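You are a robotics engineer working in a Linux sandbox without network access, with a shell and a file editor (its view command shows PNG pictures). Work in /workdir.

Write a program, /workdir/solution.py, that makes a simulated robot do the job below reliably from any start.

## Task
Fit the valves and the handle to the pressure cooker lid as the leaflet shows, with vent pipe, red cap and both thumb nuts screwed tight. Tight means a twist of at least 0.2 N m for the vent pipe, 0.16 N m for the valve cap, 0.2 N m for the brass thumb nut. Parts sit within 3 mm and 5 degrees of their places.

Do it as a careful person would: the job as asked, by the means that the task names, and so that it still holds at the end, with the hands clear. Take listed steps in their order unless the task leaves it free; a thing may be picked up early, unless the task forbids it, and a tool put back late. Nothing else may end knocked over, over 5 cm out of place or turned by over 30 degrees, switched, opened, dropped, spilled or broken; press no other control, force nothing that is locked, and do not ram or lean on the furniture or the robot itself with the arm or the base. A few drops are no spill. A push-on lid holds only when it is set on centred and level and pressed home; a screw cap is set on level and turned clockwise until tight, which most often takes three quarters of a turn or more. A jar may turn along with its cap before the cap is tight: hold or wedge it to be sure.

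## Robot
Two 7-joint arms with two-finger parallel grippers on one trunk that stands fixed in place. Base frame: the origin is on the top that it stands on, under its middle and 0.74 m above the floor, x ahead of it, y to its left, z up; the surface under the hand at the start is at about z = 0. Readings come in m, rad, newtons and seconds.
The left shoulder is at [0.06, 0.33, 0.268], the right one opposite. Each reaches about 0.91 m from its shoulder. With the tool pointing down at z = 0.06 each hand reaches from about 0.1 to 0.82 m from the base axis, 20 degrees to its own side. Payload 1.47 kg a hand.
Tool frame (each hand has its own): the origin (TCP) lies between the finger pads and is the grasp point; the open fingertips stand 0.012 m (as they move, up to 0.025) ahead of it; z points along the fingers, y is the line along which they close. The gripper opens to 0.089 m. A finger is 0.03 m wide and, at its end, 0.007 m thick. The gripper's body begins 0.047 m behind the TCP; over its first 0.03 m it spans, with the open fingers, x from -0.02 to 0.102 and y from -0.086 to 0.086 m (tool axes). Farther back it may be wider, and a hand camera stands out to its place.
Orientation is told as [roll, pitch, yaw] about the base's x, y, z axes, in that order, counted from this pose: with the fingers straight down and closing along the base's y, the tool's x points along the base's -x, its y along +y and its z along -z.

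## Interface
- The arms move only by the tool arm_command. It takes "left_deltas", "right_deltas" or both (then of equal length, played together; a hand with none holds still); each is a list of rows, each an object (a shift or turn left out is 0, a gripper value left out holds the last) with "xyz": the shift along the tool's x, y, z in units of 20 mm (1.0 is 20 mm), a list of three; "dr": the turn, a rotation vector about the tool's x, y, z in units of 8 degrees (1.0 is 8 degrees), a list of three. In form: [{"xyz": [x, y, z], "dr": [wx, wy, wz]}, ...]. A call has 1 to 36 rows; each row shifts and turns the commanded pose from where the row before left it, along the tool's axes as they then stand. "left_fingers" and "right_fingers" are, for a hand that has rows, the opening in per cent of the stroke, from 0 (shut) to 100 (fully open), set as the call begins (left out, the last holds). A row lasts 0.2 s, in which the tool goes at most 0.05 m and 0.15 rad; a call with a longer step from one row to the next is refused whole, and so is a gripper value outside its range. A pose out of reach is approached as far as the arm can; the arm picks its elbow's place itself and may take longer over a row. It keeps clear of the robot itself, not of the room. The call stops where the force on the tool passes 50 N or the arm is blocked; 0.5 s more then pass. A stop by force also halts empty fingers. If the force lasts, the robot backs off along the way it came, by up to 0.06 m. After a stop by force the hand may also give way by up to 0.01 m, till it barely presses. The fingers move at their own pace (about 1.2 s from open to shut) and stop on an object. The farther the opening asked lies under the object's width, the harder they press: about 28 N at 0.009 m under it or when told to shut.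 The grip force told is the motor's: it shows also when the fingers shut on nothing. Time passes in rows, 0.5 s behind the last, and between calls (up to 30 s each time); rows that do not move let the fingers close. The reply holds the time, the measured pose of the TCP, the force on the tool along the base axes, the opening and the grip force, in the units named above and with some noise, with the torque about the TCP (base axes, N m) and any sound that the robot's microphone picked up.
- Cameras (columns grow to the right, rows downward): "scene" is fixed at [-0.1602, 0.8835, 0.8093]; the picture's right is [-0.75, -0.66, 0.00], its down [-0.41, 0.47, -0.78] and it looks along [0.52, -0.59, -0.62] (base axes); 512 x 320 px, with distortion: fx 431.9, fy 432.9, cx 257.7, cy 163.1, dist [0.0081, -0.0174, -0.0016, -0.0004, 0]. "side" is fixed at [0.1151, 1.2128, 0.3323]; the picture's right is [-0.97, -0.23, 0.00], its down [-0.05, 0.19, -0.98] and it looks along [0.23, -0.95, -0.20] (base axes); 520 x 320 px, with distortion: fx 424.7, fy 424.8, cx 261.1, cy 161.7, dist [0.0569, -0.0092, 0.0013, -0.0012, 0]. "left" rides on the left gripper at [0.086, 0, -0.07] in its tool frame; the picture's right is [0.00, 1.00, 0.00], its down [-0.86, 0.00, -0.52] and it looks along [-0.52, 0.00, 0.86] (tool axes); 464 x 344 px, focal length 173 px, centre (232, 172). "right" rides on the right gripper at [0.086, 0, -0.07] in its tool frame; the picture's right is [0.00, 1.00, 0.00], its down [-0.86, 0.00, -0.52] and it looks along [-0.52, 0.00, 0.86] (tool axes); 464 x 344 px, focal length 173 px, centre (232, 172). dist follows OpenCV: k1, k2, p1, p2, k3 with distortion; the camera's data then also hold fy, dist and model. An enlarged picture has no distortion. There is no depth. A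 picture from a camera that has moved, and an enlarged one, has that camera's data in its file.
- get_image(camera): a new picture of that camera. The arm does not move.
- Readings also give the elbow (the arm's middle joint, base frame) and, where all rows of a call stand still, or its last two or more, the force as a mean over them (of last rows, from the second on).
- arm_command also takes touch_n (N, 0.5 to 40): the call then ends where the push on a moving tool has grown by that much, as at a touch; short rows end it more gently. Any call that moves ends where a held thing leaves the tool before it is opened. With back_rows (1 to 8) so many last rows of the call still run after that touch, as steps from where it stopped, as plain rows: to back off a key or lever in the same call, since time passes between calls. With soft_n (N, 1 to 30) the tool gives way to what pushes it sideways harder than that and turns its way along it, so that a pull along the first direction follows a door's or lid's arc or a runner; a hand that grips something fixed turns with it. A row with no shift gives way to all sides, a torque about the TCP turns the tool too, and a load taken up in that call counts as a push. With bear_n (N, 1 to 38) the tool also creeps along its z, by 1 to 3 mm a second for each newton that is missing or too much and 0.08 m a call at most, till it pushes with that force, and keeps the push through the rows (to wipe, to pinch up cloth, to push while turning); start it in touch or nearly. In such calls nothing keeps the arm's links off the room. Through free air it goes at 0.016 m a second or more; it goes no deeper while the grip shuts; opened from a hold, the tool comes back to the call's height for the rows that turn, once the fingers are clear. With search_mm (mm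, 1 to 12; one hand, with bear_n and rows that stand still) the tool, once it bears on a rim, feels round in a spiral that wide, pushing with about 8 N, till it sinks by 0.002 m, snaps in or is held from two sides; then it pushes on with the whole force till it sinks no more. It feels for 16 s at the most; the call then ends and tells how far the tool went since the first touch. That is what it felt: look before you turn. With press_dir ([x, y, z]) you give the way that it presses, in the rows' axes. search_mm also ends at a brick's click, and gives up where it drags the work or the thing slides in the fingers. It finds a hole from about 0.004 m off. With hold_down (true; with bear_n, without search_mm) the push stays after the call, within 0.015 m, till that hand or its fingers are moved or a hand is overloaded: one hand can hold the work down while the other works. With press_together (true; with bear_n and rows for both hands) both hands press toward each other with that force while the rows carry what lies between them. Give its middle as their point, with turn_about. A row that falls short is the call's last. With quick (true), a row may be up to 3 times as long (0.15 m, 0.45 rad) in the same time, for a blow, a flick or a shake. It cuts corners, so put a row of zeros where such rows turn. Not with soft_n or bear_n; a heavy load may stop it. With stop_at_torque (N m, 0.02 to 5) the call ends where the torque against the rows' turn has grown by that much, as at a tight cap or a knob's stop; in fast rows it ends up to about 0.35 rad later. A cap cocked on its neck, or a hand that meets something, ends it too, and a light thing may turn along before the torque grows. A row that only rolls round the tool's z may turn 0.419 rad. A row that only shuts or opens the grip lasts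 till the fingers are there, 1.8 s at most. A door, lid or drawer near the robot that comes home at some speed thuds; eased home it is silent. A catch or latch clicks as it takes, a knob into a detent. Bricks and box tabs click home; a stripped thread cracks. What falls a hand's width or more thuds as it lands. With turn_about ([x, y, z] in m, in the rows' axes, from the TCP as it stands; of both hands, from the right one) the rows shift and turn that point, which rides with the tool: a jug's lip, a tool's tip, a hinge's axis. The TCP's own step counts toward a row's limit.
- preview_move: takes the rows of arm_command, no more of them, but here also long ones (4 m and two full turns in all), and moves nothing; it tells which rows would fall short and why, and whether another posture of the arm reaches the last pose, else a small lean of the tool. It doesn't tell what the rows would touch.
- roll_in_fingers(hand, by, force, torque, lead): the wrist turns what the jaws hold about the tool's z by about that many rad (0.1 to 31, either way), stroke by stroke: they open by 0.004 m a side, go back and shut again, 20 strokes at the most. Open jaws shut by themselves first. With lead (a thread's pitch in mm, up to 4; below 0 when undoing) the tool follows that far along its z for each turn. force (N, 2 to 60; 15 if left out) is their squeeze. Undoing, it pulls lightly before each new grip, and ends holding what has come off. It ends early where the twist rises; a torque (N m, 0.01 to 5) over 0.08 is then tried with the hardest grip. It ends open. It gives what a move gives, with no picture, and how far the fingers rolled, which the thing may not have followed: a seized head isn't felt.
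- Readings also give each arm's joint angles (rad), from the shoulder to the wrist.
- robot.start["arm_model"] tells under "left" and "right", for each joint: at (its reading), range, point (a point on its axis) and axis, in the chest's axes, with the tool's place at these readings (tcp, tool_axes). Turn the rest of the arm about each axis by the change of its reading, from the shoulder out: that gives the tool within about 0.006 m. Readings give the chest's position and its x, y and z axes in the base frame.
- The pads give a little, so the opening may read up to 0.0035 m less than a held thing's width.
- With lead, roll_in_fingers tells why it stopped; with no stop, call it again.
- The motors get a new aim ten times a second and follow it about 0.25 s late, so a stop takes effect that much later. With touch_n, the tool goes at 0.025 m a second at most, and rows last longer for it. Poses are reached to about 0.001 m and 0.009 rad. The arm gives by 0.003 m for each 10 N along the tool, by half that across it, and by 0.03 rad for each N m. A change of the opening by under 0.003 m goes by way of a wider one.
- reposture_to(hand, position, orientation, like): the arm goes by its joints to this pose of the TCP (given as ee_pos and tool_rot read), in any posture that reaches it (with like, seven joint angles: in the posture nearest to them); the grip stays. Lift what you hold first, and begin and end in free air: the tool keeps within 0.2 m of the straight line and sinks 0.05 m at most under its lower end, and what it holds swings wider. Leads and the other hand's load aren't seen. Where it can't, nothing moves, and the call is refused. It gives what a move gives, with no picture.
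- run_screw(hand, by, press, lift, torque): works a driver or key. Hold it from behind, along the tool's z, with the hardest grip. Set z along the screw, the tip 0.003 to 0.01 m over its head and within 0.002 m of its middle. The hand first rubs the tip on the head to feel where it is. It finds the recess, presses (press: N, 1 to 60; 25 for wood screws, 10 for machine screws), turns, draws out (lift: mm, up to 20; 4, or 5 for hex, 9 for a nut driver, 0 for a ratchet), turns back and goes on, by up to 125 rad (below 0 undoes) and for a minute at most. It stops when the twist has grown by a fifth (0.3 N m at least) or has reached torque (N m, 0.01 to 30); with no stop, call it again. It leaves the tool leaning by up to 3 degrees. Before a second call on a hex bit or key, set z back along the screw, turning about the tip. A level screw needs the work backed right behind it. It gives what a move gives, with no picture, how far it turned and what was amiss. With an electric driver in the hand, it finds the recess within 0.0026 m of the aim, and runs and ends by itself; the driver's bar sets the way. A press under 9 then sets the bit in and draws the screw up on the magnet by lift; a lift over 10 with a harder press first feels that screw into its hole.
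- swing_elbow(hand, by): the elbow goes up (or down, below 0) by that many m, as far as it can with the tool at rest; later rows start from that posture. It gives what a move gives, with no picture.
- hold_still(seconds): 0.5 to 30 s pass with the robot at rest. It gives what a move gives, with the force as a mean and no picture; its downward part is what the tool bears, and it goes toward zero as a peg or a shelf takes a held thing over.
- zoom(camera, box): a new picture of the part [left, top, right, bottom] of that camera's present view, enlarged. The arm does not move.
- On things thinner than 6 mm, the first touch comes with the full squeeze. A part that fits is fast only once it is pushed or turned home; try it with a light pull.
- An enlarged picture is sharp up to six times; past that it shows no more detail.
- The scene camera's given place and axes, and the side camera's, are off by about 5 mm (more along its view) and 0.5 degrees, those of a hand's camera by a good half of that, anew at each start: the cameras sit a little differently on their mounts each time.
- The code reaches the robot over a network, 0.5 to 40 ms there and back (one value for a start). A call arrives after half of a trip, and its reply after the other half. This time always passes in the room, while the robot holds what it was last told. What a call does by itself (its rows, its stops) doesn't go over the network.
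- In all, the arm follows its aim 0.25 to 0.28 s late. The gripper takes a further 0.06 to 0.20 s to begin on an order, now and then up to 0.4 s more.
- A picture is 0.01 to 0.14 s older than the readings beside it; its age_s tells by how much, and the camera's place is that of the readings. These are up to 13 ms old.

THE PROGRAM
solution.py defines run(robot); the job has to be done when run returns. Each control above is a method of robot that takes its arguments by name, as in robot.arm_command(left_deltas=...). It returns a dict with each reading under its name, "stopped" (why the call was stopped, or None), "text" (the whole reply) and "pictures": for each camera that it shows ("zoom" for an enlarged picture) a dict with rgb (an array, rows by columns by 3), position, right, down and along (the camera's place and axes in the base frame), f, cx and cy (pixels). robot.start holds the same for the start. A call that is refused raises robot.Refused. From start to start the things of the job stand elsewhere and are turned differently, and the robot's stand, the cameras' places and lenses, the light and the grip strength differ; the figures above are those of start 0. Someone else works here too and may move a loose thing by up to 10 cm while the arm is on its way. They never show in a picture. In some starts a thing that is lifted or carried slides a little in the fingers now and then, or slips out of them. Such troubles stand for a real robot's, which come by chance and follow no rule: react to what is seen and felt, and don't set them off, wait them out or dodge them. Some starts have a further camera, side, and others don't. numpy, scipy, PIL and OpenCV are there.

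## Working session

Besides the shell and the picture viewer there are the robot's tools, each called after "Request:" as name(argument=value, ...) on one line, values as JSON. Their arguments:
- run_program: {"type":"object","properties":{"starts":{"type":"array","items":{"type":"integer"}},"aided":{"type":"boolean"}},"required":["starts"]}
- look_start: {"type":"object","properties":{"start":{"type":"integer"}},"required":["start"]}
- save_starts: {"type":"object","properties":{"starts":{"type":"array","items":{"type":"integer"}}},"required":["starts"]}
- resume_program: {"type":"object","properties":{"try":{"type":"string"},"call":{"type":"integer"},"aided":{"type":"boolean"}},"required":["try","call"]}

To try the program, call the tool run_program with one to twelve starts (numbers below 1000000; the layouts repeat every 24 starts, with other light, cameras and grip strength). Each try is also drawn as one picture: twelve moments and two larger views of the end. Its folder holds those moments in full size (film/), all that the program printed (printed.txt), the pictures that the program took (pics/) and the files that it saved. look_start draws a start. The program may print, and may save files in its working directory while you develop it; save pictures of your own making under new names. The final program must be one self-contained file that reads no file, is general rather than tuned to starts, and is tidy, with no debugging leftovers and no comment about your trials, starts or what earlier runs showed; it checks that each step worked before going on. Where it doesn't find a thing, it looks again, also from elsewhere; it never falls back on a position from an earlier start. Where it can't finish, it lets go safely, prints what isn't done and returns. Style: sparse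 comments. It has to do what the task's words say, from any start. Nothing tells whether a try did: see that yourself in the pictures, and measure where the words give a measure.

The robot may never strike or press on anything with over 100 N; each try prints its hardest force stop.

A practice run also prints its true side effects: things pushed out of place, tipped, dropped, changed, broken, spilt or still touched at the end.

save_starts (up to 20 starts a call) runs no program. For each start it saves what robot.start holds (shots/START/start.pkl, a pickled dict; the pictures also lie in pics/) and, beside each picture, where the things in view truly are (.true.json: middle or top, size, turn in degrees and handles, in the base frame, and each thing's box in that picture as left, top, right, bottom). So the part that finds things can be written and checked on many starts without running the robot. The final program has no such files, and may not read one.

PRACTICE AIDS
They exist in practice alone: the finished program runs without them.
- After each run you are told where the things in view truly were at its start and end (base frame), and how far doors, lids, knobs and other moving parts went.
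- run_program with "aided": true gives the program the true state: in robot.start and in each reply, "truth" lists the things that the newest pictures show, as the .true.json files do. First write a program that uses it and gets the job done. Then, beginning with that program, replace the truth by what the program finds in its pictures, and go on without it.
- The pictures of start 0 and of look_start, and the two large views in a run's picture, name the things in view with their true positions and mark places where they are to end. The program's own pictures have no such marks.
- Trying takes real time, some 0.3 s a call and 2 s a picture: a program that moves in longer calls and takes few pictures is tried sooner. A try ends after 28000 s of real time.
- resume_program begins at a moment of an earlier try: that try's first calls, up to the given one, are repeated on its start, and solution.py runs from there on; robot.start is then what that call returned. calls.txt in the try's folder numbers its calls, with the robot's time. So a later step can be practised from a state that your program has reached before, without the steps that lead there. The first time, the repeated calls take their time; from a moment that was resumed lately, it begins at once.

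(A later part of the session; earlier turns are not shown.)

```bash
cd /workdir && cat src/g_arm.py src/h_grasp.py
```

```text
# ---------------------------------------------------------------- an arm

Course = namedtuple("Course", "cost arm poses postures width")
APART = 0.026  # the least gap between the two arms


def row(shift, spin):
    return {"xyz": (shift / 0.02).tolist(), "dr": (spin / np.radians(8)).tolist()}


class Arm:
    def __init__(self, robot, side, room, readings):
        self.robot, self.side, self.room, self.readings = robot, side, room, readings
        chest = Pose(readings["chest position"], np.array(readings["chest axes"]).T)
        self.chain = Chain(readings["arm_model"][side], chest)
        self.other = None
        self.mount, self.calibrated = Pose(), False
        self.wood, self.grey = wood_and_grey(View(readings["pictures"][side]))
        self.load, self.gripped = None, 0.0  # a Thing whose pose is in the tool frame, and the opening round it
        self.bias = np.zeros(3)  # the camera's place tells the tool's a little better than its own reading
        self.moving = False
        self.setbacks, self.refused, self.random = 0, [], np.random.default_rng(len(side))
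        azimuths = np.sign(self.chain.shoulder[1]) * np.radians(np.arange(-60, 151, 15))
        spots = (0.3, 0.36), (0.42, 0.36), (0.3, 0.2), (0.42, 0.2), (0.2, 0.25), (0.22, 0.42)
        self.waiting = [q for q in (self.posture_at(a, *spot) for a, spot in product(azimuths, spots)) if q is not None]
        room.keep_off.append(self.chain.shoulder * [1, 1, 0])

    def whim(self):
        """Chance in a choice, so that what has just failed is tried in another way."""
        return min(1, self.setbacks / 3) * self.random.random()

    def call(self, control, **arguments):
        try:
            reply = getattr(self.robot, control)(**arguments)
        except self.robot.Refused as refusal:
            trace("", x=refused(self, control, arguments, refusal) or "")
            if "like" in arguments:
                self.refused.append(np.array(arguments["like"]))
            raise Failed(f"refused: {refusal}")
        self.readings.update(reply)
        self.moving = control not in ("hold_still", "zoom", "get_image")
        note(self, control, arguments, reply)
        for arm in self, self.other:
            if arm.load and abs(arm.width - arm.gripped) > 0.005:
                kind, arm.gripped = arm.load.kind, arm.width
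                if arm.width < 0.003:
                    arm.give_up_load()
                raise Failed(f"the {kind} has slipped")
        return reply

    def give_up_load(self):
        thing, self.load = Thing(self.load.kind, self.pose @ self.load.pose), None
        self.room.last_seen[thing.kind] = thing.middle
        return thing

    @property
    def pose(self):
        R = Rotation.from_euler("xyz", self.readings[self.side + "_tool_rot"]).as_matrix()
        return Pose(self.readings[self.side + "_ee_pos"] + self.bias, R @ TOOL_DOWN)

    @property
    def yaw(self):
        return yaw_of(self.pose)

    @property
    def q(self):
        return np.array(self.readings[self.side + "_joint angles"])

    @property
    def width(self):
        return self.readings[self.side + "_gripper_width"]

    @property
    def spin(self):
        """The last joint's angle, clockwise as the hand sees it."""
        return self.q[6] * self.chain.sense

    def command(self, rows, width=None, **options):
        """Tells why the rows stopped short, if they did."""
        if width is not None:
            options[self.side + "_fingers"] = float(np.clip(100 * width / STROKE, 0, 100))
        return self.call("arm_command", **{self.side + "_deltas": rows}, **options)["stopped"]

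    def move(self, goal, step=0.02, **options):
        start = self.pose
        shift, spin = goal.p - start.p, turn_of(start.R.T @ goal.R)
        count = int(np.clip(np.ceil(max(np.linalg.norm(shift) / step, np.linalg.norm(spin) / 0.1)), 1, 36))
        return self.command([row((start.R @ turn(spin * k / count)).T @ shift / count, spin / count)
                             for k in range(count)], **options)

    def roll(self, angle, width, torque, sink, pace=0.41):
        """Sets the fingers, then rolls the hand as it sinks. Tells how far it rolled and whether it met the torque."""
        count, yaw = int(np.ceil(abs(angle) / pace + 1e-6)), self.yaw
        stopped = self.command([{}] + [row(UP * sink / count, UP * angle / count)] * count, width, stop_at_torque=torque)
        if stopped and "torque" not in stopped:
            raise Failed(stopped)
        return angle / 2 + wrap(yaw - self.yaw - angle / 2), bool(stopped)

    def roll_range(self):
        """Between which spins the hand may roll where it is; the other arm makes way."""
        floor, ends = np.minimum(0, self.gaps(self.q, self.room.on_lid)) - 0.002, []
        for way in -self.chain.sense, self.chain.sense:
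            q, step = self.q, np.eye(7)[6] * 0.1 * way
            while way * q[6] < 1.8 and (self.gaps(q + step, self.room.on_lid) >= floor).all():
                q = q + step
            ends.append(q)
        self.other.make_way(np.vstack([self.balls(q) for q in self.between(*ends)]))
        return [self.chain.sense * q[6] for q in ends]

    def settle(self, goal, point=(0, 0, 0), within=0.5 * MM, tries=4):
        """Corrects until a point of the tool, seen from above, is where goal has it."""
        points = np.atleast_2d(point)
        for attempt in range(tries):
            error = self.pose(points) - goal(points)
            if np.linalg.norm(error[:, :2], axis=1).max() < within and np.abs(error[:, 2]).max() < 1.2 * MM:
                return
            gain = 1 if attempt == 0 else 0.7
            now = self.pose
            self.move(Pose(now.p + gain * (goal.p - now.p), turn(gain * turn_of(goal.R @ now.R.T)) @ now.R))
        if np.linalg.norm(self.pose.p - goal.p) > 3.5 * MM:
            raise Failed(f"the {self.side} hand does not get where it is sent")

    def fingers(self, width):
        if abs(width - self.width) > 0.003:
            self.command([{}], width)

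    def lift(self, by=0.07):
        self.move(self.pose.shifted(UP * by))

    def let_go(self):
        if self.load:
            self.give_up_load()
        self.fingers(self.gripped + 0.007)
        self.lift()

    def lift_off(self):
        """Lifts what is gripped a little, and tells whether it came alone; if not, sets it back."""
        start = self.pose
        self.move(start.shifted(0.008 * UP), step=0.002)
        self.rest()
        alone = self.readings[self.side + "_contact_force"][2] > -4
        if not alone:
            self.move(start, step=0.001)
        return alone

    def rest(self):
        if self.moving:
            self.call("hold_still", seconds=0.5)

    def look(self, at=None, radius=0.0):
        """A picture from the hand, enlarged round a point if one is given."""
        self.rest()
        if at is None:
            return self.view_of(self.call("get_image", camera=self.side)["pictures"][self.side])
        x, y, z = (self.pose @ HAND_CAMERA @ self.mount).inverse()(at)
        z = max(z, 0.02)
        half = np.array([1.35, 1]) * np.clip(173 * radius * np.linalg.norm([x, y, z]) / z ** 2, 29, 171)
        middle = np.clip([232 + 173 * x / z, 172 + 173 * y / z], half, [464, 344] - half)
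        box = np.r_[middle - half, middle + half].round().astype(int).tolist()
        return self.view_of(self.call("zoom", camera=self.side, box=box)["pictures"]["zoom"])

    def view_of(self, picture):
        view, width = View(picture, self.mount), round(self.width, 3)
        view.tool, view.wood, view.grey = view.told @ HAND_CAMERA.inverse(), self.wood, self.grey
        self.bias = self.bias + view.tool.p - self.pose.p
        hand = np.vstack([finger_balls(width), hand_balls(width)[10:]])
        hand[:, 3] += 1.5 * MM if self.calibrated else 5 * MM
        rest = np.vstack([*self.chain.links(self.q)[1:], self.other.balls(), MAST, self.chain.column,
                          self.other.chain.column])
        view.blind = view.cover(np.vstack([placed(self.pose, hand), rest]))
        return view

    def tips(self, pose, width):
        """Balls for the fingers and what they hold."""
        balls = finger_balls(round(width, 3))[::4]
        if self.load:
            balls = np.vstack([balls, np.pad(self.load.pose(self.load.shape.corners), ((0, 0), (0, 1)))])
        return placed(pose, balls)

    def balls(self, q=None):
        pose, upper, fore = self.chain.links(self.q if q is None else q)
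        links = np.vstack([upper[3:], fore]) + [0, 0, 0, 0.01]
        return np.vstack([upper[:3], links, placed(pose, hand_balls(round(self.width, 3))), self.tips(pose, self.width)])

    def hand_gaps(self, pose, width, skip=()):
        """Spare clearances of the hand alone at a pose."""
        room, columns = self.room, np.vstack([self.chain.column, self.other.chain.column])
        hand, fingers = (placed(pose, f(round(width, 3))) for f in (hand_balls, finger_balls))
        whole = np.vstack([hand, self.tips(pose, width)])
        return [room.gap_to_things(fingers, skip), room.gap_to_things(hand, skip) - 0.004,
                room.gap_to_leaflet(whole) - 0.012, room.gap_to_walls(whole), ball_gap(whole, MAST) - 0.003,
                ball_gap(np.vstack([whole, placed(pose, OPEN_HAND)]), columns) - 0.01]

    def link_gaps(self, q):
        """Spare clearances of the links from all but the other arm's moving links."""
        pose, upper, fore = self.chain.links(q)
        links, hand = np.vstack([upper[3:], fore]), placed(pose, hand_balls(0.05))
        return [self.room.gap_to_walls(links), self.room.gap_to_leaflet(links) - 0.02,
                (links[:, 2] - links[:, 3]).min() - 0.1, ball_gap(links, MAST) - 0.005,
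                ball_gap(links, self.other.chain.column) - 0.015, ball_gap(fore[6:], self.chain.column),
                ball_gap(hand, np.vstack([upper, fore[:6]])),
                min([np.abs(q - refused).max() for refused in self.refused], default=1) - 0.12]

    def gaps(self, q, skip=()):
        return self.link_gaps(q) + self.hand_gaps(self.chain.forward(q)[0], self.width, skip)

    def transit_gaps(self, q, others=None):
        tips = self.tips(self.chain.forward(q)[0], self.width)
        return np.array(self.gaps(q) + [self.room.gap_to_things(tips) - 0.02, self.room.gap_to_leaflet(tips) - 0.03,
                                        1 if others is None else ball_gap(self.balls(q), others) - APART])

    def postures(self, poses):
        """Joints for poses that follow each other in short straight moves, and what they cost; or None."""
        for swivel in 0, 0.5, -0.5:
            q, found, gap = None, [], 1.0
            for pose in poses:
                q = self.chain.inverse(pose, q, swivel)
                if q is None or abs(q[6]) > 2.65 or (found and np.abs(q - found[-1]).max() > 1.8):
                    return None
                found.append(q)
                gap = min(gap, *self.link_gaps(q))
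                if gap < 0:
                    break
            else:
                q = np.array(found)
                cost = (0.08 * (q[:, 6] ** 2).max() + 3 * max(0, q[:, 3].max() - 2.6) + 2 * max(0, 0.7 - q[:, 3].min())
                        + 10 * max(0, 0.05 - gap) + abs(swivel))
                return found, cost
        return None

    def best(self, options, width=STROKE, skip=(), shut=None):
        """The cheapest course among options of (cost, poses), or None."""
        def fits(pose, opening):
            return min(self.hand_gaps(pose, opening, skip)) >= 0

        best = None
        for cost, poses in sorted(((cost + self.whim(), poses) for cost, poses in options), key=lambda o: o[0]):
            if best and cost >= best.cost:
                break
            if not all(fits(pose, width) for pose in poses[::-1]) or (shut and not fits(poses[-1], shut)):
                continue
            found = self.postures(poses)
            if found:
                balls = np.vstack([self.balls(q) for q in found[0]])
                crowding = max(0, 0.02 - ball_gap(balls, self.other.chain.turret))
                cost += found[1] + 30 * crowding + sum(0.25 for more in (0.008, 0.02) if not fits(poses[-1], width + more))
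                if (best is None or cost < best.cost) and (not crowding or list(self.other.refuges(balls, 1))):
                    best = Course(cost, self, poses, found[0], width)
        return best

    @staticmethod
    def between(a, b):
        return np.linspace(a, b, 2 + int(np.abs((b - a) * [1, 1, 1, 1, 0.6, 0.6, 0.3]).max() / 0.04))

    def posture_at(self, azimuth, radius, height):
        spot = self.chain.shoulder * [1, 1, 0] + about_z(azimuth) @ [radius, 0, height]
        return self.chain.inverse(tool_pose(spot, azimuth + np.pi))

    def route(self, goal, others=None):
        """Postures that lead to goal in clear joint moves."""
        start = self.q
        floor = np.minimum(0, np.minimum(self.transit_gaps(start, others), self.transit_gaps(goal, others))) - 0.002

        def clear(*path):
            steps = np.vstack([self.between(a, b) for a, b in zip(path, path[1:])])
            return all((self.transit_gaps(q, others) >= floor).all() for q in np.vstack([steps[3::7], steps]))

        def raised(q, height):
            pose = self.chain.forward(q)[0]
            inward = unit((self.chain.shoulder - pose.p) * [1, 1, 0])
            for pull in 0, 0.05, 0.1:
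                higher = self.chain.inverse(pose.shifted(UP * max(0, height - pose.p[2]) + pull * inward), q)
                if higher is not None:
                    return higher
            return q

        if clear(start, goal):
            return [goal]
        trees = [[start]], [[goal]]
        for height in 0.17, 0.25, 0.34, 0.42:
            a, b = raised(start, height), raised(goal, height)
            for path in [a, goal], [b, goal], [a, b, goal]:
                if clear(start, *path):
                    return path
            for tree, q in zip(trees, (a, b)):
                tree += [tree[0] + [q]] * clear(tree[0][0], q)
        random = self.random
        for _ in range(400):
            via = self.posture_at(0, random.uniform(0.2, 0.55), random.uniform(0.12, 0.45))
            if via is None:
                continue
            via[[0, 2, 6]] = (start + random.random(7) * (goal - start) + random.normal(0, 0.5, 7))[[0, 2, 6]]
            if np.abs(via).max() > 2.9 or self.transit_gaps(via, others).min() < 0:
                continue
            links = []
            for tree in trees:
                nearest = sorted(tree, key=lambda path: np.abs(path[-1] - via)[:6].sum() + 0.5 * len(path))[:3]
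                links.append(next((path for path in nearest if clear(path[-1], via)), None))
                if links[-1]:
                    tree.append(links[-1] + [via])
            if all(links):
                return links[0][1:] + [via] + links[1][::-1]
        raise Failed(f"no clear way for the {self.side} arm")

    def follow(self, path, last=None):
        for goal in path:
            start = self.q
            if np.abs(goal - start).max() < 0.004:
                continue
            trace = np.array([self.chain.forward(q)[0].p for q in np.linspace(start, goal, 9)])
            legs = int(np.ceil(np.linalg.norm(np.diff(trace, axis=0), axis=1).sum() / 0.35 + 1e-6))
            for k, q in enumerate(np.linspace(start, goal, legs + 1)[1:], 1):
                pose = last if last and goal is path[-1] and k == legs else self.chain.forward(q)[0]
                turns = Rotation.from_matrix(pose.R @ TOOL_DOWN).as_euler("xyz")
                reply = self.call("reposture_to", hand=self.side, position=pose.p.tolist(),
                                  orientation=turns.tolist(), like=q.tolist())
                if reply["stopped"]:
                    raise Failed(reply["stopped"])

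    def travel(self, course):
        """Goes to the beginning of a course through free air, with the other arm out of the way of it all."""
        path = self.route(course.postures[0])
        swept = [q for a, b in zip([self.q] + path, path) for q in self.between(a, b)[::2]]
        try:
            self.other.make_way(np.vstack([self.balls(q) for q in swept + course.postures]))
        except Failed:
            self.other.make_way(np.vstack([self.balls(q) for q in course.postures]))
            path = self.route(course.postures[0], self.other.balls())
        self.follow(path, course.poses[0])

    def refuges(self, balls, count):
        """The best few postures in which to wait away from balls."""
        rated = []
        for q in self.waiting:
            q = np.r_[q[:6], np.clip(self.q[6], -1.6, 1.6)]
            gap = ball_gap(self.balls(q), balls)
            if gap > APART:
                rated.append((min(gap, 0.15) - 0.02 * np.abs(q - self.q).max(), q))
        return islice((q for _, q in sorted(rated, key=lambda r: -r[0]) if self.transit_gaps(q).min() > 0.005), count)

    def make_way(self, balls):
        if ball_gap(self.balls(), balls) > APART + 0.02:
            return
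        for q in self.refuges(balls, 5):
            try:
                return self.follow(self.route(q, self.other.balls()))
            except Failed:
                continue
        if ball_gap(self.balls(), balls) < APART - 0.004:
            raise Failed(f"the {self.side} arm can't make way")


# ---------------------------------------------------------------- ways to hold and to put down

Grip = namedtuple("Grip", "span foot top tips")  # width and heights of the band for the pads; heights for the fingertips
GRIPS = {kind: Grip(span * MM, foot * MM, top * MM, np.array(tips) * MM) for kind, (span, foot, top, tips) in {
    "washer": (25.3, 0, 4, [-1.5, 0.8]),
    "vent pipe": (26.6, 0, 14, [4, 8]),
    "plunger": (12.8, 11.5, 21, [13]),
    "cap": (27.6, 0, 26, [8, 14]),
    "handle": (26, 39, 49, [32]),
    "handle leg": (9, 12, 32, []),
    "nut": (25.3, 0, 15, [5, 9]),
    "weight": (31.8, 0, 19, [5, 11])}.items()}
LEGS = [Pose([x * MM, 0, 0], about_z(np.pi / 2)) for x in (-45.5, 45.5)]
HOVER = 0.07
STEEPEST = np.radians(53)
YAWS = np.radians(np.arange(0, 360, 15))


def stance(pose):
    """0 for a part that stands, 1 for one that lies and 2 for one that is upside down."""
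    return round(angle_between(pose.axis, UP) / (np.pi / 2))


def held(thing, tool):
    return Thing(thing.kind, tool.inverse() @ thing.pose)


def span(load):
    """How wide a held part is between the pads."""
    x, _, z = np.abs(load.pose.R[1]) > 0.7
    return load.shape.height if z else GRIPS["handle leg" if x and load.kind == "handle" else load.kind].span


def resting(load):
    """How what is held can be put down: standing, unless the tool would lean too far for that."""
    axis, lean = TOOL_DOWN @ load.pose.axis, 0
    if abs(axis[1]) < 0.7:
        tilt = np.arctan2(axis[0], axis[2])
        lean = next(a for a in np.copysign([0, np.pi / 2, np.pi], tilt) - tilt if abs(a) <= STEEPEST)
    R = about_y(lean) @ TOOL_DOWN @ load.pose.R
    return Pose(-R @ load.shape.middle * [1, 1, 0] - UP * load.shape.lowest(R), R)


def grip_frames(thing):
    """The band for the pads, and its frames: z along it, y the line along which the pads close."""
    pose = thing.pose
    if thing.kind == "handle":
        grip, frames = ("handle leg", [pose @ leg for leg in LEGS]) if stance(pose) else ("handle", [pose])
        return GRIPS[grip], [frame @ Pose(R=about_z(spin)) for frame in frames for spin in (0, np.pi)]
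    y = unit(np.cross(UP, pose.axis) + [0, 1e-9, 0])
    frame = Pose(pose.p, np.c_[np.cross(y, pose.axis), y, pose.axis])
    return GRIPS[thing.kind], [frame @ Pose(R=about_z(spin)) for spin in YAWS]


def approach(cost, pose):
    return cost + 2 * angle_between(pose.axis, -UP), [pose.shifted(UP * HOVER), pose]


def axial_holds(thing):
    """Options of (cost, [pose above, pose round the part]) for holding a standing part along its axis."""
    grip, frames = grip_frames(thing)
    return [approach(0.6 * rank, frame @ Pose(UP * (height + fingertip(grip.span)), TOOL_DOWN))
            for frame in frames if abs(frame.R[2, 1]) < 0.4 for rank, height in enumerate(grip.tips)]


def slanted_holds(thing, level, slant):
    """The same at an angle to its axis. The pads get as much to hold as they can while their corners clear the
    table, both as the part rests now and as it will be put down."""
    grip, frames = grip_frames(thing)
    R = about_y(slant) @ TOOL_DOWN
    out, height = np.meshgrid(np.arange(-20, 20, 0.5) * MM, np.arange(grip.foot - 0.02, grip.top + 0.02, 0.5 * MM))
    edge = np.c_[out.ravel(), np.zeros(out.size), height.ravel()]
    corners = edge[:, None] + np.outer([-0.015, 0.015], R[:, 0])
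    x, _, z = np.moveaxis((np.linspace(grip.foot, grip.top, 20)[:, None] * UP - edge[:, None]) @ R, -1, 0)
    depth = np.clip(np.min([0.015 - np.abs(x), -z, 0.028 + z], axis=0), 0, 8 * MM)
    merit = np.sqrt(depth).mean(1) * ((depth > 0).mean(1) * (grip.top - grip.foot) > 2.2 * MM)
    options = []
    for frame in frames:
        _, sideways, forward = (frame.R @ R)[2]
        if forward < -np.cos(STEEPEST) and abs(sideways) < 0.1:
            then = resting(held(thing, frame @ Pose(R=R))) @ thing.pose.inverse() @ frame
            drop = 8 * MM * (stance(then) == 1)
            clear = np.minimum(frame(corners)[..., 2] - level, then(corners)[..., 2] + drop).min(1) > 1.2 * MM
            for cost, wanted in (0, True), (1, x.mean(1) > 0.01), (1, x.mean(1) < -0.01):
                rated = merit * clear * wanted
                if rated.any():
                    tcp = edge[rated.argmax()] - fingertip(grip.span) * R[:, 2]
                    options.append(approach(cost, frame @ Pose(tcp, R)))
    return options


def end_holds(thing, level):
    """The same with the pads on the two ends of a lying part, for when something stands close beside it."""
    tcp = np.array([*thing.middle[:2], level + 1.5 * MM + fingertip(thing.shape.height)])
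    tools = [tool_pose(tcp, heading(thing.pose.axis) + quarter) for quarter in (-np.pi / 2, np.pi / 2)]
    return [approach(2 + 100 * abs(aside), tool.shifted(aside * tool.R[:, 0]))
            for tool in tools for aside in np.array([0, 6, -6, 11, -11]) * MM]


def other_holds(thing, level, righting):
    """Groups of holds that let a part be turned up by a quarter, or else be moved as it rests."""
    angles = 90 * stance(thing.pose) - np.array([50, 40] if righting else [0, 12, -12, 24, -24, 36, -36])
    groups = [slanted_holds(thing, level, slant) for slant in np.radians(sorted({*angles, *-angles} - {-180}))]
    if not righting and stance(thing.pose) == 1 and thing.kind != "handle":
        groups.append(end_holds(thing, level))
    return [group for group in groups if group]


def placings(load, rest, yaws=YAWS, above=HOVER):
    """Options for bringing what is held to the pose rest, turned about the upright by any of yaws."""
    poses = [Pose(rest.p, about_z(yaw) @ rest.R) @ load.pose.inverse() for yaw in yaws]
    lift = max(0, 1.2 * MM - poses[0](np.array([[x, 0, 0.0255] for x in (-0.015, 0.015)]))[:, 2].min())
    return [(0, [pose.shifted(UP * above), pose.shifted(UP * lift)]) for pose in poses]
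```

```bash
cd /workdir && cat src/i_sight.py src/j_find.py
```

```text
# ---------------------------------------------------------------- measuring with a hand's camera

def viewpoints(point, spot, yaws=YAWS):
    """Options that put a point at a given spot of the tool's frame."""
    return [(0, [Pose(point - R @ spot, R)]) for R in (tool_pose(point, yaw).R for yaw in yaws)]


def view_course(arm, point, size, yaw, unlike=()):
    """The way to a slanting view of something of that size, from another side than the given views and if possible
    with the hand at that yaw."""
    spots = np.array([(0.06, 0.07, 0.08), (0.06, -0.07, 0.08), (0, 0, 0.09), (0.06, 0.09, 0.14), (0.06, -0.09, 0.14),
                      (-0.02, 0, 0.15), (-0.06, 0, 0.2)]) + [0, 0, 0.6 * size]
    options = []
    for (rank, spot), by in product(enumerate(spots), np.radians(np.arange(-165, 181, 15))):
        [(_, [pose])] = viewpoints(point, spot, [yaw + by])
        if all(angle_between(pose(HAND_CAMERA.p) - point, view.pose.p - point) > 0.55 for view in unlike):
            options.append((0.3 * rank + 0.5 * abs(by), [pose]))
    return arm.best(options, arm.width)


def two_views(arms, point, size, yaw):
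    """Close pictures of something from two sides, as far as one of the arms can get there."""
    courses = [view_course(arm, point, size, yaw) for arm in arms]
    course, views = min(filter(None, courses), key=lambda c: c.cost, default=None), []
    while course:
        course.arm.travel(course)
        views.append(course.arm.look(point, size + 0.02))
        course = len(views) < 2 and view_course(course.arm, point, size, course.arm.yaw, views)
    return views


def calibration_courses(arm, shape, pose):
    top = pose(UP * shape.height)
    outward = heading(top - arm.chain.shoulder) + np.pi
    courses = []
    for side, spots in [(-1, [(0, 0.08, 0.08), (0, 0, 0.16)]), (0, [(0.08, 0, 0.1), (0, 0, 0.06)]),
                        (1, [(0, 0, 0.06), (0, -0.08, 0.08)])]:
        for spot in spots:
            options = [(abs(d) + 5 * more, viewpoints(top, np.array(spot) + UP * more, [outward + 2 * side + d])[0][1])
                       for d in (0, -0.3, 0.3, -0.6, 0.6) for more in (0, 0.04, 0.08)]
            course = arm.best([(cost, [poses[0].shifted(-0.025 * UP), poses[0]]) for cost, poses in options])
            if course:
                courses.append(course._replace(poses=course.poses[1:], postures=course.postures[1:]))
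    yaws = np.array([heading(course.poses[0].R[:, 0]) for course in courses])
    return courses if len(courses) >= 5 and abs(np.exp(1j * yaws).mean()) < 0.6 else None


def calibrate(arm, courses, shape, pose, height):
    """Finds how the camera sits on the hand from views of one upright thing; returns that thing's pose."""
    shots = []

    def solution(x):
        return Pose(x[:3], turn(x[3:6])), pose.shifted([*x[6:], 0])

    def errors(x):
        mount, mark = solution(x)
        seen = np.array([(told @ mount).inverse()(mark(UP * height)) for told, _ in shots])
        misses = seen[:, :2] / seen[:, 2:] - [ray for _, ray in shots]
        return np.r_[misses.ravel() / 0.0006, x[:3] / (6 * MM), x[3:6] / 0.012]

    for course in courses:
        arm.travel(course)
        view = arm.look(pose(shape.middle), 0.02 + shape.reach)
        seen, support = locate(view, shape, pose, 0.018)
        seen = refine([view], shape, seen, RESTING + [0, 0, 3 * MM, 0, 0, 0], reaches=(3, 2, 2))
        trace("cal", view, (shape, seen), support=support, d=(seen.p - pose.p) * 1000)
        if support > 0.45:
            ray = view.pose.inverse()(seen(UP * height))
            shots.append((view.told, ray[:2] / ray[2]))
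    if len(shots) < 5:
        raise Failed("the mark for the camera is not where it was")
    fit = least_squares(errors, np.zeros(8), x_scale=0.001)
    trace("calibrated", x=fit.x * 1000, miss=fit.fun[:-6])
    if np.abs(fit.fun[:-6]).max() > 4:
        raise Failed("the views of the mark for the camera disagree")
    arm.mount, mark = solution(fit.x)
    arm.calibrated = True
    return mark


def look_at_load(arm):
    load = arm.load
    if load.kind != "handle":
        return [arm.look(arm.pose(load.middle), load.shape.reach + 0.008)]
    hole = max(load.pose(HANDLE_HOLES), key=lambda p: p[0])
    return [arm.look(), arm.look(arm.pose(hole), 0.03)]


def measure_load(arm, views, slack, axes):
    """How the load sits in the fingers, if it can only have moved in the given ways; and how well that fits."""
    load, view = arm.load, views[0]
    for each in views:
        each.blind = np.zeros_like(each.blind)
    seen = refine(views, load.shape, view.tool @ load.pose, np.array(slack), axes, (16, 12, 8, 5, 3, 2, 2))
    trace("load", views[-1], (load.shape, seen), support=view.support(load.shape, seen), free=str(np.flatnonzero(slack)), d=((view.tool.inverse() @ seen)(load.shape.middle) - load.middle) * 1000, tilt=np.degrees(turn_of(view.tool.R.T @ seen.R @ load.pose.R.T)))
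    return view.tool.inverse() @ seen, view.support(load.shape, seen)


def follow_load(arm, views):
    """Brings the load's pose up to date; tells whether it is still held well enough to be fitted."""
    load, axes = arm.load, views[0].tool.R
    shifted, support = measure_load(arm, views, [3 * MM, 1 * MM, 0, 0, 0, 0], axes)
    turned, better = measure_load(arm, views, [4 * MM, 0.5 * MM, 4 * MM, 0, 0.2, 0], axes)
    shift, tilt = np.linalg.norm(shifted.p - load.pose.p), angle_between(turned.axis, load.pose.axis)
    if shift < 0.8 * MM and support > 0.8 * better:
        return support > 0.3
    trace("SLID", shift=shift * 1000, tilt=np.degrees(tilt))
    load.pose = turned
    return better > 0.3 and shift < 4 * MM and tilt < np.radians(6)


# ---------------------------------------------------------------- finding loose things

# colour, the parts that have it, the gap within one spot, and the least and greatest radius of a spot
LOOKS = [("red", {"washer", "cap"}, 0.008, 0, 0.05), ("brass", {"nut", "plunger"}, 0.008, 0, 0.05),
         ("plain", {"handle"}, 0.04, 0.035, 0.2), ("plain", {"vent pipe", "weight"}, 0.008, 0, 0.05)]
COLOUR = {kind: colour for colour, kinds, *_ in LOOKS for kind in kinds}
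Spot = namedtuple("Spot", "kinds middle radius")


def grown(mask, radius):
    return cv2.distanceTransform((mask == 0).astype(np.uint8), cv2.DIST_L2, 3) <= radius


def opened(mask, radius):
    return grown(~grown(mask == 0, radius), radius)


def colours(view, room):
    """Masks of the pixels of each colour, and of the lid."""
    c, lid = chroma(view.rgb), view.silhouette(LID.pieces, room.lid)
    scale = view.f[0] / max(view.pose.p[2], 0.05)
    inner = ~grown(~lid, 0.006 * scale)
    red, yellow = np.moveaxis(c - np.where(inner[..., None], view.grey + 0.1, view.wood), -1, 0)
    plain = c[..., 0] < 0.55 * view.wood[0] + 0.45 * view.grey[0]
    light = view.smooth[..., 1]
    step = max(1, int(0.004 * scale))
    around = cv2.medianBlur(np.clip(light[::step, ::step] * 45, 0, 255).astype(np.uint8), 15) / 45
    shade = cv2.resize(around, tuple(view.size)) - light
    gleam = (view.rgb[..., :2].min(2) > 240) & ~lid
    masks = {"red": (red > 0.25) & (yellow < 0.12), "brass": (yellow > 0.36) | gleam}
    dark = (shade > 0.45) | (light < np.percentile(light[inner], 70) - 0.9 if inner.any() else False)
    masks["plain"] = np.where(grown(lid, 0.003 * scale), dark & inner & (red < 0.1) & (yellow < 0.2),
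                              plain | (shade > 0.6) & (red < 0) & (yellow < 0.1))
    return masks, lid


class Search:
    """Which parts of the table have been looked over, and what stood out there."""
    CELL = 0.0025

    def __init__(self, room, near, radius):
        self.room = room
        x, y = np.meshgrid(np.arange(-0.35, 1.05, self.CELL), np.arange(-1.1, 1.1, self.CELL), indexing="ij")
        self.points = np.dstack([x, y, np.full_like(x, 0.012)])
        self.points[room.from_lid(self.points) < 0.135, 2] += LID.height
        self.seen = np.zeros(x.shape)
        self.coarse = self.points[::8, ::8].reshape(-1, 3)
        away = np.linalg.norm((self.coarse - near)[:, :2], axis=1)
        self.weight = (0.05 + (away < radius) + np.exp(-away / radius)) * room.on_table(self.coarse)
        self.weight *= LEAFLET.distance(room.leaflet.inverse()(self.coarse)) > 0

    def prospect(self, camera, balls):
        """How much a camera would add to what has been seen of each place."""
        x, y, z = camera.inverse()(self.coarse).T
        ray = self.coarse - camera.p
        distance = np.linalg.norm(ray, axis=1)
        gain = self.weight * np.maximum(0, np.clip(0.45 / distance, 0, 1) ** 2 - 1.3 * self.seen[::8, ::8].ravel())
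        gain *= (np.abs(x) < 1.2 * z) & (y > -0.9 * z) & (y < 0.1 * z) & (ray[:, 2] < -0.55 * distance)
        some, centres = gain > 0, balls[:, :3] - camera.p
        along = np.clip(unit(ray[some]) @ centres.T, 0, distance[some, None])
        gain[some] *= ((centres ** 2).sum(1) - along ** 2 > (balls[:, 3] + 0.01) ** 2).all(1)
        return gain

    def next_course(self, arms):
        """The way to the most telling wide view, or None if little is left to see."""
        rated = []
        for arm in arms:
            balls = np.vstack([MAST[:16], arm.chain.column, arm.other.chain.column, arm.other.balls()[::2]])
            for azimuth in np.radians(np.arange(-120, 121, 20) + 20 * arm.whim()):
                for radius in 0.22, 0.34, 0.46, 0.58:
                    spot = arm.chain.shoulder * [1, 1, 0] + about_z(azimuth) @ [radius, 0, 0.24]
                    for yaw in azimuth + np.radians([60, 100, 140, 180, 220, 260, 300]):
                        pose = tool_pose(spot, yaw)
                        gain = self.prospect(pose @ HAND_CAMERA, balls)
                        rated.append((gain.sum() / (2 + np.linalg.norm(arm.pose.p - spot)), arm, pose, gain))
        for merit, arm, pose, gain in sorted(rated, key=lambda r: -r[0]):
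            course = merit > 0.1 and arm.best([(0, [pose])], arm.width)
            if course:
                self.weight[gain > 0] *= 0.4
                return course
        return None

    def spots(self, view):
        room, cells = self.room, 1 / self.CELL
        ray = self.points - view.pose.p
        distance = np.linalg.norm(ray, axis=2)
        uv = view.pixel(self.points)
        shown = view.shows(uv, 2) & (ray[..., 2] < -0.5 * distance) & (view.depth(self.points) > 0.4 * distance)
        masks, lid = colours(view, room)
        known = view.silhouette(LEAFLET.pieces, room.leaflet)
        for shape, pose in room.on_lid.values():
            known |= view.silhouette(shape.pieces, room.lid @ pose)

        def mapped(mask):
            return (view.sample(mask.astype(np.uint8), uv) > 0) & shown

        lid, known = mapped(lid), grown(mapped(known), 0.006 * cells)
        masks = {colour: mapped(mask) for colour, mask in masks.items()}
        bulky = opened(masks["plain"] | ~shown | lid, 0.026 * cells) & ~lid
        slope = np.hypot(cv2.Sobel(view.smooth, -1, 1, 0), cv2.Sobel(view.smooth, -1, 0, 1)).max(2) / 8
        edges = mapped(slope > 0.13)
        masks["plain"] &= grown(edges, 0.01 * cells)
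        masks["plain"] |= grown(edges & ~known, 0.004 * cells) & (room.from_lid(self.points) < 0.11)
        wood = shown & ~lid & ~np.any(list(masks.values()), axis=0)
        free = shown & ~grown(bulky, 0.004 * cells) & ~known & room.on_table(self.points, -0.01)
        self.seen = np.maximum(self.seen, ~grown(~free, 0.008 * cells) * np.clip(0.45 / distance, 0, 1) ** 2)
        found = []
        for colour, kinds, gap, least, most in LOOKS:
            mask = opened(masks[colour] & free, 1.5) if colour == "plain" else masks[colour] & free
            count, labels = cv2.connectedComponents(grown(mask, gap / 2 * cells).astype(np.uint8))
            for k in range(1, count):
                points = self.points[mask & (labels == k)]
                ring = grown(labels == k, 0.008 * cells) & (labels != k)
                middle = (points.min(0) + points.max(0)) / 2
                radius = np.linalg.norm(points - middle, axis=1).max()
                if len(points) >= 5 and least < radius < most and (wood | lid)[ring].mean() > 0.45:
                    found.append(Spot(kinds, middle, radius))
        return found


def rests(kind):
    """Ways in which a part may lie about."""
    if kind == "handle":
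        return [about_z(a) @ turn([roll, 0, 0]) for a in np.radians(np.arange(0, 180, 5))
                for roll in np.radians([0, 90, -90, 180])]
    tilts = {"washer": [30], "nut": [30, 90]}.get(kind, [25, 90])
    turns = [about_z(a) @ about_y(np.radians(tilt)) for tilt in tilts for a in YAWS[::1 if tilt == 90 else 3]]
    return [np.eye(3)] + [about_y(np.pi)] * (kind in ("cap", "plunger", "weight")) + turns


def rating(view, masks, kind, pose):
    """Counts the edges that the picture bears out, and the part's colour within them but not round them, except for
    steel on the steel lid."""
    shape, mask = SHAPES[kind], masks[COLOUR[kind]]
    inside = view.silhouette(shape.pieces, pose)
    scale = view.f[0] / view.depth(pose(shape.middle))
    ring = grown(inside, 1.5 + 4 * MM * scale) & ~grown(inside, 1.5 + 1 * MM * scale) & (view.blind == 0)
    inside &= view.blind == 0
    if kind in ("vent pipe", "weight") and pose(shape.middle)[2] > LID.height:
        return view.support(shape, pose) + 0.25
    if not ring.any() or not inside.any() or mask[inside].mean() < 0.2:
        return 0.0
    return view.support(shape, pose) + 0.5 * min(mask[inside].mean(), 0.6) - 0.5 * mask[ring].mean()


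def lowered(view, shape, pose, level):
    """The pose that looks the same from the camera and rests at that height."""
    middle = pose(shape.middle)
    return pose.shifted(view.on_level(view.pixel(middle), middle[2] - pose.p[2] + level - shape.lowest(pose.R)) - middle)


def squared(kind, pose):
    """The nearest pose that stands or lies true, if there is one close by."""
    shape, R = SHAPES[kind], pose.R
    if kind in ("washer", "nut") and R[2, 2] < 0:
        R = R @ about_y(np.pi)
    flat = R[:, 1] if kind == "handle" else unit(np.cross(R[:, 2], np.cross(UP, R[:, 2])))
    for direction in R[:, 2], -R[:, 2], flat, -flat:
        if angle_between(direction, UP) < np.radians(8) and direction.any():
            R = aligning(direction, UP) @ R
            break
    return Pose(pose(shape.middle) - R @ shape.middle, R)


def candidates(view, kind, near, within, level):
    shape = SHAPES[kind]
    guesses = [lowered(view, shape, Pose(near - R @ shape.middle, R), level) for R in rests(kind)]
    upright = [guess for guess in guesses if guess.axis[2] > 0.999]
    return [squared(kind, refine([view], shape, guess, LOOSE, reaches=(5, 3, 2, 2)))
            for guess in slide(view, shape, upright, within, 1) + slide(view, shape, guesses, within, 3)]


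def recognise(views, room, kinds, near, within):
    """The part that best explains one or two pictures round a point, and its rating."""
    masks, rated = [colours(view, room)[0] for view in views], []
    for kind, view in product(kinds, views):
        shape = SHAPES[kind]
        for level in room.levels(near, kind):
            for pose in candidates(view, kind, near, within, level):
                rest = lowered(view, shape, pose, level)
                if len(views) > 1:
                    pose = squared(kind, triangulate(views, shape, rest, 0.012))
                    aloft = pose.p[2] + shape.lowest(pose.R) - room.level(pose(shape.middle))
                    rest = pose if aloft > 4 * MM else pose.shifted(-aloft * UP)
                    pose = pose if aloft > -4 * MM else rest
                merit = np.mean([rating(v, mask, kind, pose) for v, mask in zip(views, masks)])
                rated.append((merit + 0.06 * (pose.axis[2] > 0.999), Thing(kind, rest)))
    return max(rated, key=lambda r: r[0])


def board_under(view, washer):
    """The parts board, if the washer lies on its rib."""
    top = view.on_level(view.pixel(washer.middle), WASHER_ON_BOARD[2] + washer.shape.middle[2]) - washer.shape.middle
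    guesses = [Pose(top - R @ WASHER_ON_BOARD, R) for R in map(about_z, np.radians(np.arange(0, 360, 4)))]
    fits = [refine([view], BOARD, guess, RESTING) for guess in slide(view, BOARD, guesses, 0.012)]
    return max(((view.support(BOARD, fit), Thing("board", fit)) for fit in fits), key=lambda r: r[0])
```

```bash
cd /workdir && cat src/k_scout.py src/k_wrench.py
```

```text
def is_on(step, pose):
    """Whether a part is upright on its fitting; its pose is counted from the lid's top there."""
    return np.hypot(*pose.p[:2]) < 0.01 and pose.p[2] < step.meets and angle_between(pose.axis, UP) < np.radians(8)


def is_home(step, pose):
    return is_on(step, pose) and abs(pose.p[2] - step.rise) < 2.5 * MM


class Scout:
    """Keeps what the room knows of the lid and the loose parts up to date."""

    def __init__(self, room, arms):
        self.room, self.arms = room, arms

    def cheapest(self, options):
        courses = [arm.best(options, arm.width) for arm in self.arms]
        return min(filter(None, courses), key=lambda c: c.cost, default=None)

    def get_bearings(self, pictures):
        room = self.room
        room.map.add(View(pictures["scene"]))
        for twist in 0, 1.5, -3:
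            for arm in self.arms:
                if twist:
                    arm.move(Pose(arm.pose.p, about_z(twist) @ arm.pose.R))
                view = arm.look() if twist else arm.view_of(pictures[arm.side])
                room.map.add(view)
                room.views.append(view)
            if room.read_map():
                return
        raise Failed("the lid and the leaflet can't be made out")

    def find_lid(self):
        room = self.room
        fittings = Assembly(list(room.on_lid.values()))
        for spot in (-0.03, 0, 0.22), (0.06, 0, 0.26), (-0.06, 0, 0.3), (0.02, 0.06, 0.3):
            course = self.cheapest(viewpoints(room.lid(UP * LID.height), np.array(spot)))
            if not course:
                continue
            course.arm.travel(course)
            for radius in 0.27, 0.19:
                view = course.arm.look(room.lid(UP * LID.height), radius)
                lid, rim = locate(view, LID, room.lid, 0.12)
                far, room.lid = np.linalg.norm(lid.p - room.lid.p) > 0.02, lid if rim > 0.4 else room.lid
                if not far:
                    break
            guesses = slide(view, fittings, [Pose(lid.p, about_z(a)) for a in np.radians(np.arange(0, 360, 3))], 0.007)
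            fits = [refine([view], fittings, guess, RESTING, reaches=(3, 2, 2)) for guess in guesses]
            support, lid = max(((view.support(fittings, fit), fit) for fit in fits), key=lambda r: r[0])
            trace("lid", view, (LID, lid), (fittings, lid), rim=rim, support=support, p=lid.p * 1000, yaw=np.degrees(heading(lid.R[:, 0])))
            if rim > 0.4 and support > 0.35:
                room.lid = lid
                return
        raise Failed("the lid can't be found")

    def mark(self, name):
        """One thing on the lid, in its own frame, with the others as cover; and its pose."""
        return self.among_fittings(*self.room.on_lid[name])

    def among_fittings(self, shape, pose):
        members = [(s, pose.inverse() @ p) for s, p in self.room.on_lid.values()]
        return Assembly(members + [(shape, Pose())], [(shape, Pose())]), self.room.lid @ pose

    def sight(self, arm, name, view=None):
        shape, pose = self.mark(name)
        view = view or arm.look(pose(shape.middle), 0.035)
        seen, support = locate(view, shape, pose, 0.012)
        trace("mark " + name, view, (shape, seen), support=support, d=(seen.p - pose.p) * 1000)
        if support < 0.4:
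            raise Failed(f"the {name} is not where it was")
        return self.room.on_lid[name][1].p, seen.p

    def visit(self, arm, name):
        course = view_course(arm, (self.room.lid @ self.room.on_lid[name][1]).p, 0.065, arm.yaw)
        if not course:
            raise Failed(f"no good view of the {name}")
        arm.travel(course)
        return self.sight(arm, name)

    def align_lid(self, *sightings):
        """Sets the lid's pose from one or two pairs of a point on it and where that was seen."""
        lid = self.room.lid
        own, seen = np.moveaxis(sightings, 1, 0)
        believed = lid(own)
        R = about_z(heading(seen[-1] - seen[0]) - heading(believed[-1] - believed[0]))
        self.room.lid = Pose((R @ (lid.p - believed.mean(0)) + seen.mean(0)) * [1, 1, 0], R @ lid.R)
        trace("align", d=(self.room.lid.p - lid.p) * 1000, turn=np.degrees(turn_of(R)[2]), p=self.room.lid.p * 1000, yaw=np.degrees(heading(self.room.lid.R[:, 0])))

    def calibrate(self, arm):
        """Calibrates a hand's camera on a fitting of the lid, or else on a standing part."""
        room = self.room
        marks = [(room.on_lid[name][0], room.lid @ room.on_lid[name][1], name) for name in ("seat", "stub")]
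        marks += [(t.shape, t.pose, None) for t in room.loose if t.kind in ("nut", "cap") and t.pose.axis[2] > 0.999]
        for shape, pose, name in marks:
            courses = not arm.calibrated and calibration_courses(arm, shape, pose)
            if courses:
                seen = calibrate(arm, courses, shape, pose, shape.height)
                if name:
                    self.align_lid((room.on_lid[name][1].p, seen.p))

    def missing(self):
        """The kinds of part that are still to be fitted and whose whereabouts are unknown."""
        known = self.room.loose + [arm.load for arm in self.arms if arm.load]
        wanted = Counter(step.kind for step in STEPS if step.name not in self.room.on_lid)
        return set(wanted - Counter(thing.kind for thing in known))

    def explains(self, spot):
        """Whether a spot is of no further interest."""
        near = [t.shape.distance(t.pose.inverse()(spot.middle)) for t in self.room.loose if t.kind != "board"]
        return not spot.kinds & self.missing() or min(near, default=1) < 0.008

    def identify(self, arm, spot):
        room, long = self.room, "handle" in spot.kinds
        view = arm.look(spot.middle, 0.15 if long else spot.radius + 0.025)
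        within = max(0.02, 0.11 - spot.radius) if long else spot.radius + 0.005
        merit, thing = recognise([view], room, spot.kinds & self.missing(), spot.middle, within)
        trace("identify " + thing.kind, view, (thing.shape, thing.pose), merit=merit, p=thing.middle * 1000, axis=thing.pose.axis)
        if merit > (0.85 if long else 0.95):
            room.loose.append(thing)
            if thing.kind == "washer":
                self.find_board(arm, thing)
        return merit

    def find_board(self, arm, washer):
        room, view = self.room, arm.look(washer.middle, 0.15)
        support, board = board_under(view, washer)
        trace("board", view, (BOARD, board.pose), support=support, p=board.pose.p * 1000, yaw=np.degrees(heading(board.pose.R[:, 0])))
        if support > 0.62:
            room.loose = [thing for thing in room.loose if thing.kind != "board"] + [board]
            washer.pose = board.pose @ Pose(WASHER_ON_BOARD)

    def search(self, kinds, near, radius, views):
        """Looks the table over until all parts of those kinds are known; then goes closer to what was unclear."""
        search, unclear = Search(self.room, near, radius), []
        for _ in range(views):
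            course = kinds & self.missing() and search.next_course(self.arms)
            if not course:
                break
            course.arm.travel(course)
            view = course.arm.look()
            self.room.add_view(view)
            trace("wide", view, side=course.arm.side, p=course.poses[0].p)
            for spot in search.spots(view):
                if not self.explains(spot):
                    unclear.append((self.identify(course.arm, spot), spot))
        for _, spot in sorted(unclear, key=lambda u: -u[0]):
            if spot.kinds & kinds and not self.explains(spot):
                courses = [view_course(arm, spot.middle, spot.radius, arm.yaw) for arm in self.arms]
                course = min(filter(None, courses), key=lambda c: c.cost, default=None)
                if course:
                    course.arm.travel(course)
                    self.identify(course.arm, spot)

    def find(self, kind):
        """A loose part of that kind; any that is unaccounted for is looked for first."""
        room = self.room
        for radius, views in (0.14, 2), (0.3, 4), (0.7, 10):
            if kind in self.missing() and (kind in room.last_seen or radius > 0.5):
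                self.search({kind}, room.last_seen.get(kind, room.lid.p), radius, views)
        for thing in room.loose:
            if thing.kind == kind:
                return thing
        raise Failed(f"the {kind} can't be found")

    def examine(self, thing, arms, yaw):
        """Looks at a part from close by and corrects its pose."""
        views = two_views(arms, thing.middle, thing.shape.reach + 0.005, yaw)
        if not views:
            return
        merit, seen = recognise(views, self.room, [thing.kind], thing.middle, 0.02)
        trace("examine " + thing.kind, views[0], (seen.shape, seen.pose), merit=merit, d=(seen.middle - thing.middle) * 1000, axis=seen.pose.axis, views=len(views))
        trace("examine", views[-1], (seen.shape, seen.pose))
        if merit < 0.8:
            self.room.forget(thing)
            raise Failed(f"the {thing.kind} is not where it was")
        thing.pose = seen.pose

    def inspect(self, step, arms):
        """Sees from two sides how a part sits on its fitting, counted from the lid's top; None if it isn't there."""
        site, top = self.room.site(step), self.room.site(step, 0)
        shape, _ = self.among_fittings(SHAPES[step.kind], self.room.lid.inverse() @ site)
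        views = two_views(arms, site(shape.middle), SHAPES[step.kind].reach, arms[0].yaw)
        if len(views) < 2:
            raise Failed(f"no good view of the {step.name}")
        rated = []
        for lift in np.arange(0, step.meets - step.rise + 2 * MM, 3 * MM):
            guess = site.shifted(UP * lift)
            for start in [guess] + [locate(view, shape, guess, 4 * MM)[0] for view in views]:
                fit = refine(views, shape, start, LOOSE)
                merit = np.mean([view.support(shape, fit) for view in views])
                rated.append((merit + 0.08 * is_home(step, top.inverse() @ fit), top.inverse() @ fit))
        merit, seen = max(rated, key=lambda r: r[0])
        trace("inspect", views[0], (shape, top @ seen), merit=merit, p=seen.p * 1000, tilt=np.degrees(angle_between(seen.axis, UP)), other=max([m for m, f in rated if abs(f.p[2] - seen.p[2]) > 2.5 * MM], default=0))
        trace("inspect", views[1], (shape, top @ seen))
        return seen if merit > 0.6 else None


# ---------------------------------------------------------------- screwing

class Wrench:
    """A hand that turns the part that it grips on its thread, stroke by stroke."""

    def __init__(self, arm, step, height):
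        self.arm, self.step, self.span = arm, step, GRIPS[step.kind].span
        self.height = height  # of the part, reckoned from the turns
        self.base = arm.pose.p[2] - height
        arm.give_up_load()
        self.ends = arm.roll_range()

    def level(self, height):
        """The height for the TCP when the part is at that height."""
        return self.base + np.clip(height, self.step.rise - 1.5 * MM, self.step.sits + 0.5 * MM)

    def stroke(self, angle, width, torque, pace=0.41, new_grip=False):
        """Turns by that angle or as far as the wrist can; tells whether the torque was met."""
        arm, way, lead = self.arm, int(np.sign(angle)), self.step.pitch / (2 * np.pi)
        begin, end = self.ends[::way]
        if new_grip or way * (end - arm.spin) < 1:
            arm.roll(begin - arm.spin, self.span + 0.005, 0.12, 0.6 * (arm.pose.p[2] - self.level(self.height)))
        angle = way * min(abs(angle), abs(end - arm.spin))
        sink = self.level(self.height) - self.level(self.height - lead * angle)
        rolled, met = arm.roll(angle, width, torque, sink, pace)
        self.height -= lead * rolled
        if abs(arm.width - self.span) > 0.003:
            raise Failed(f"the fingers have lost the {self.step.name}")
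        return met

    def tighten(self):
        """Tells whether the part came tight before its thread should have run out."""
        for _ in range(80):
            spent = self.height < self.step.rise - 3 * MM
            if spent or self.stroke(2 * np.pi, self.span - 0.004, 0.12):
                met = self.stroke(1, 0, 1.4 * TIGHT, pace=0.03, new_grip=True)
                tight = met or self.arm.readings[self.arm.side + "_moment"][2] > 1.2 * TIGHT
                if tight or spent:
                    return tight
        return False

    def undo(self):
        for _ in range(40):
            if self.height > self.step.sits + 2 * MM or self.stroke(-2 * np.pi, 0, 2.5 * TIGHT):
                return
```

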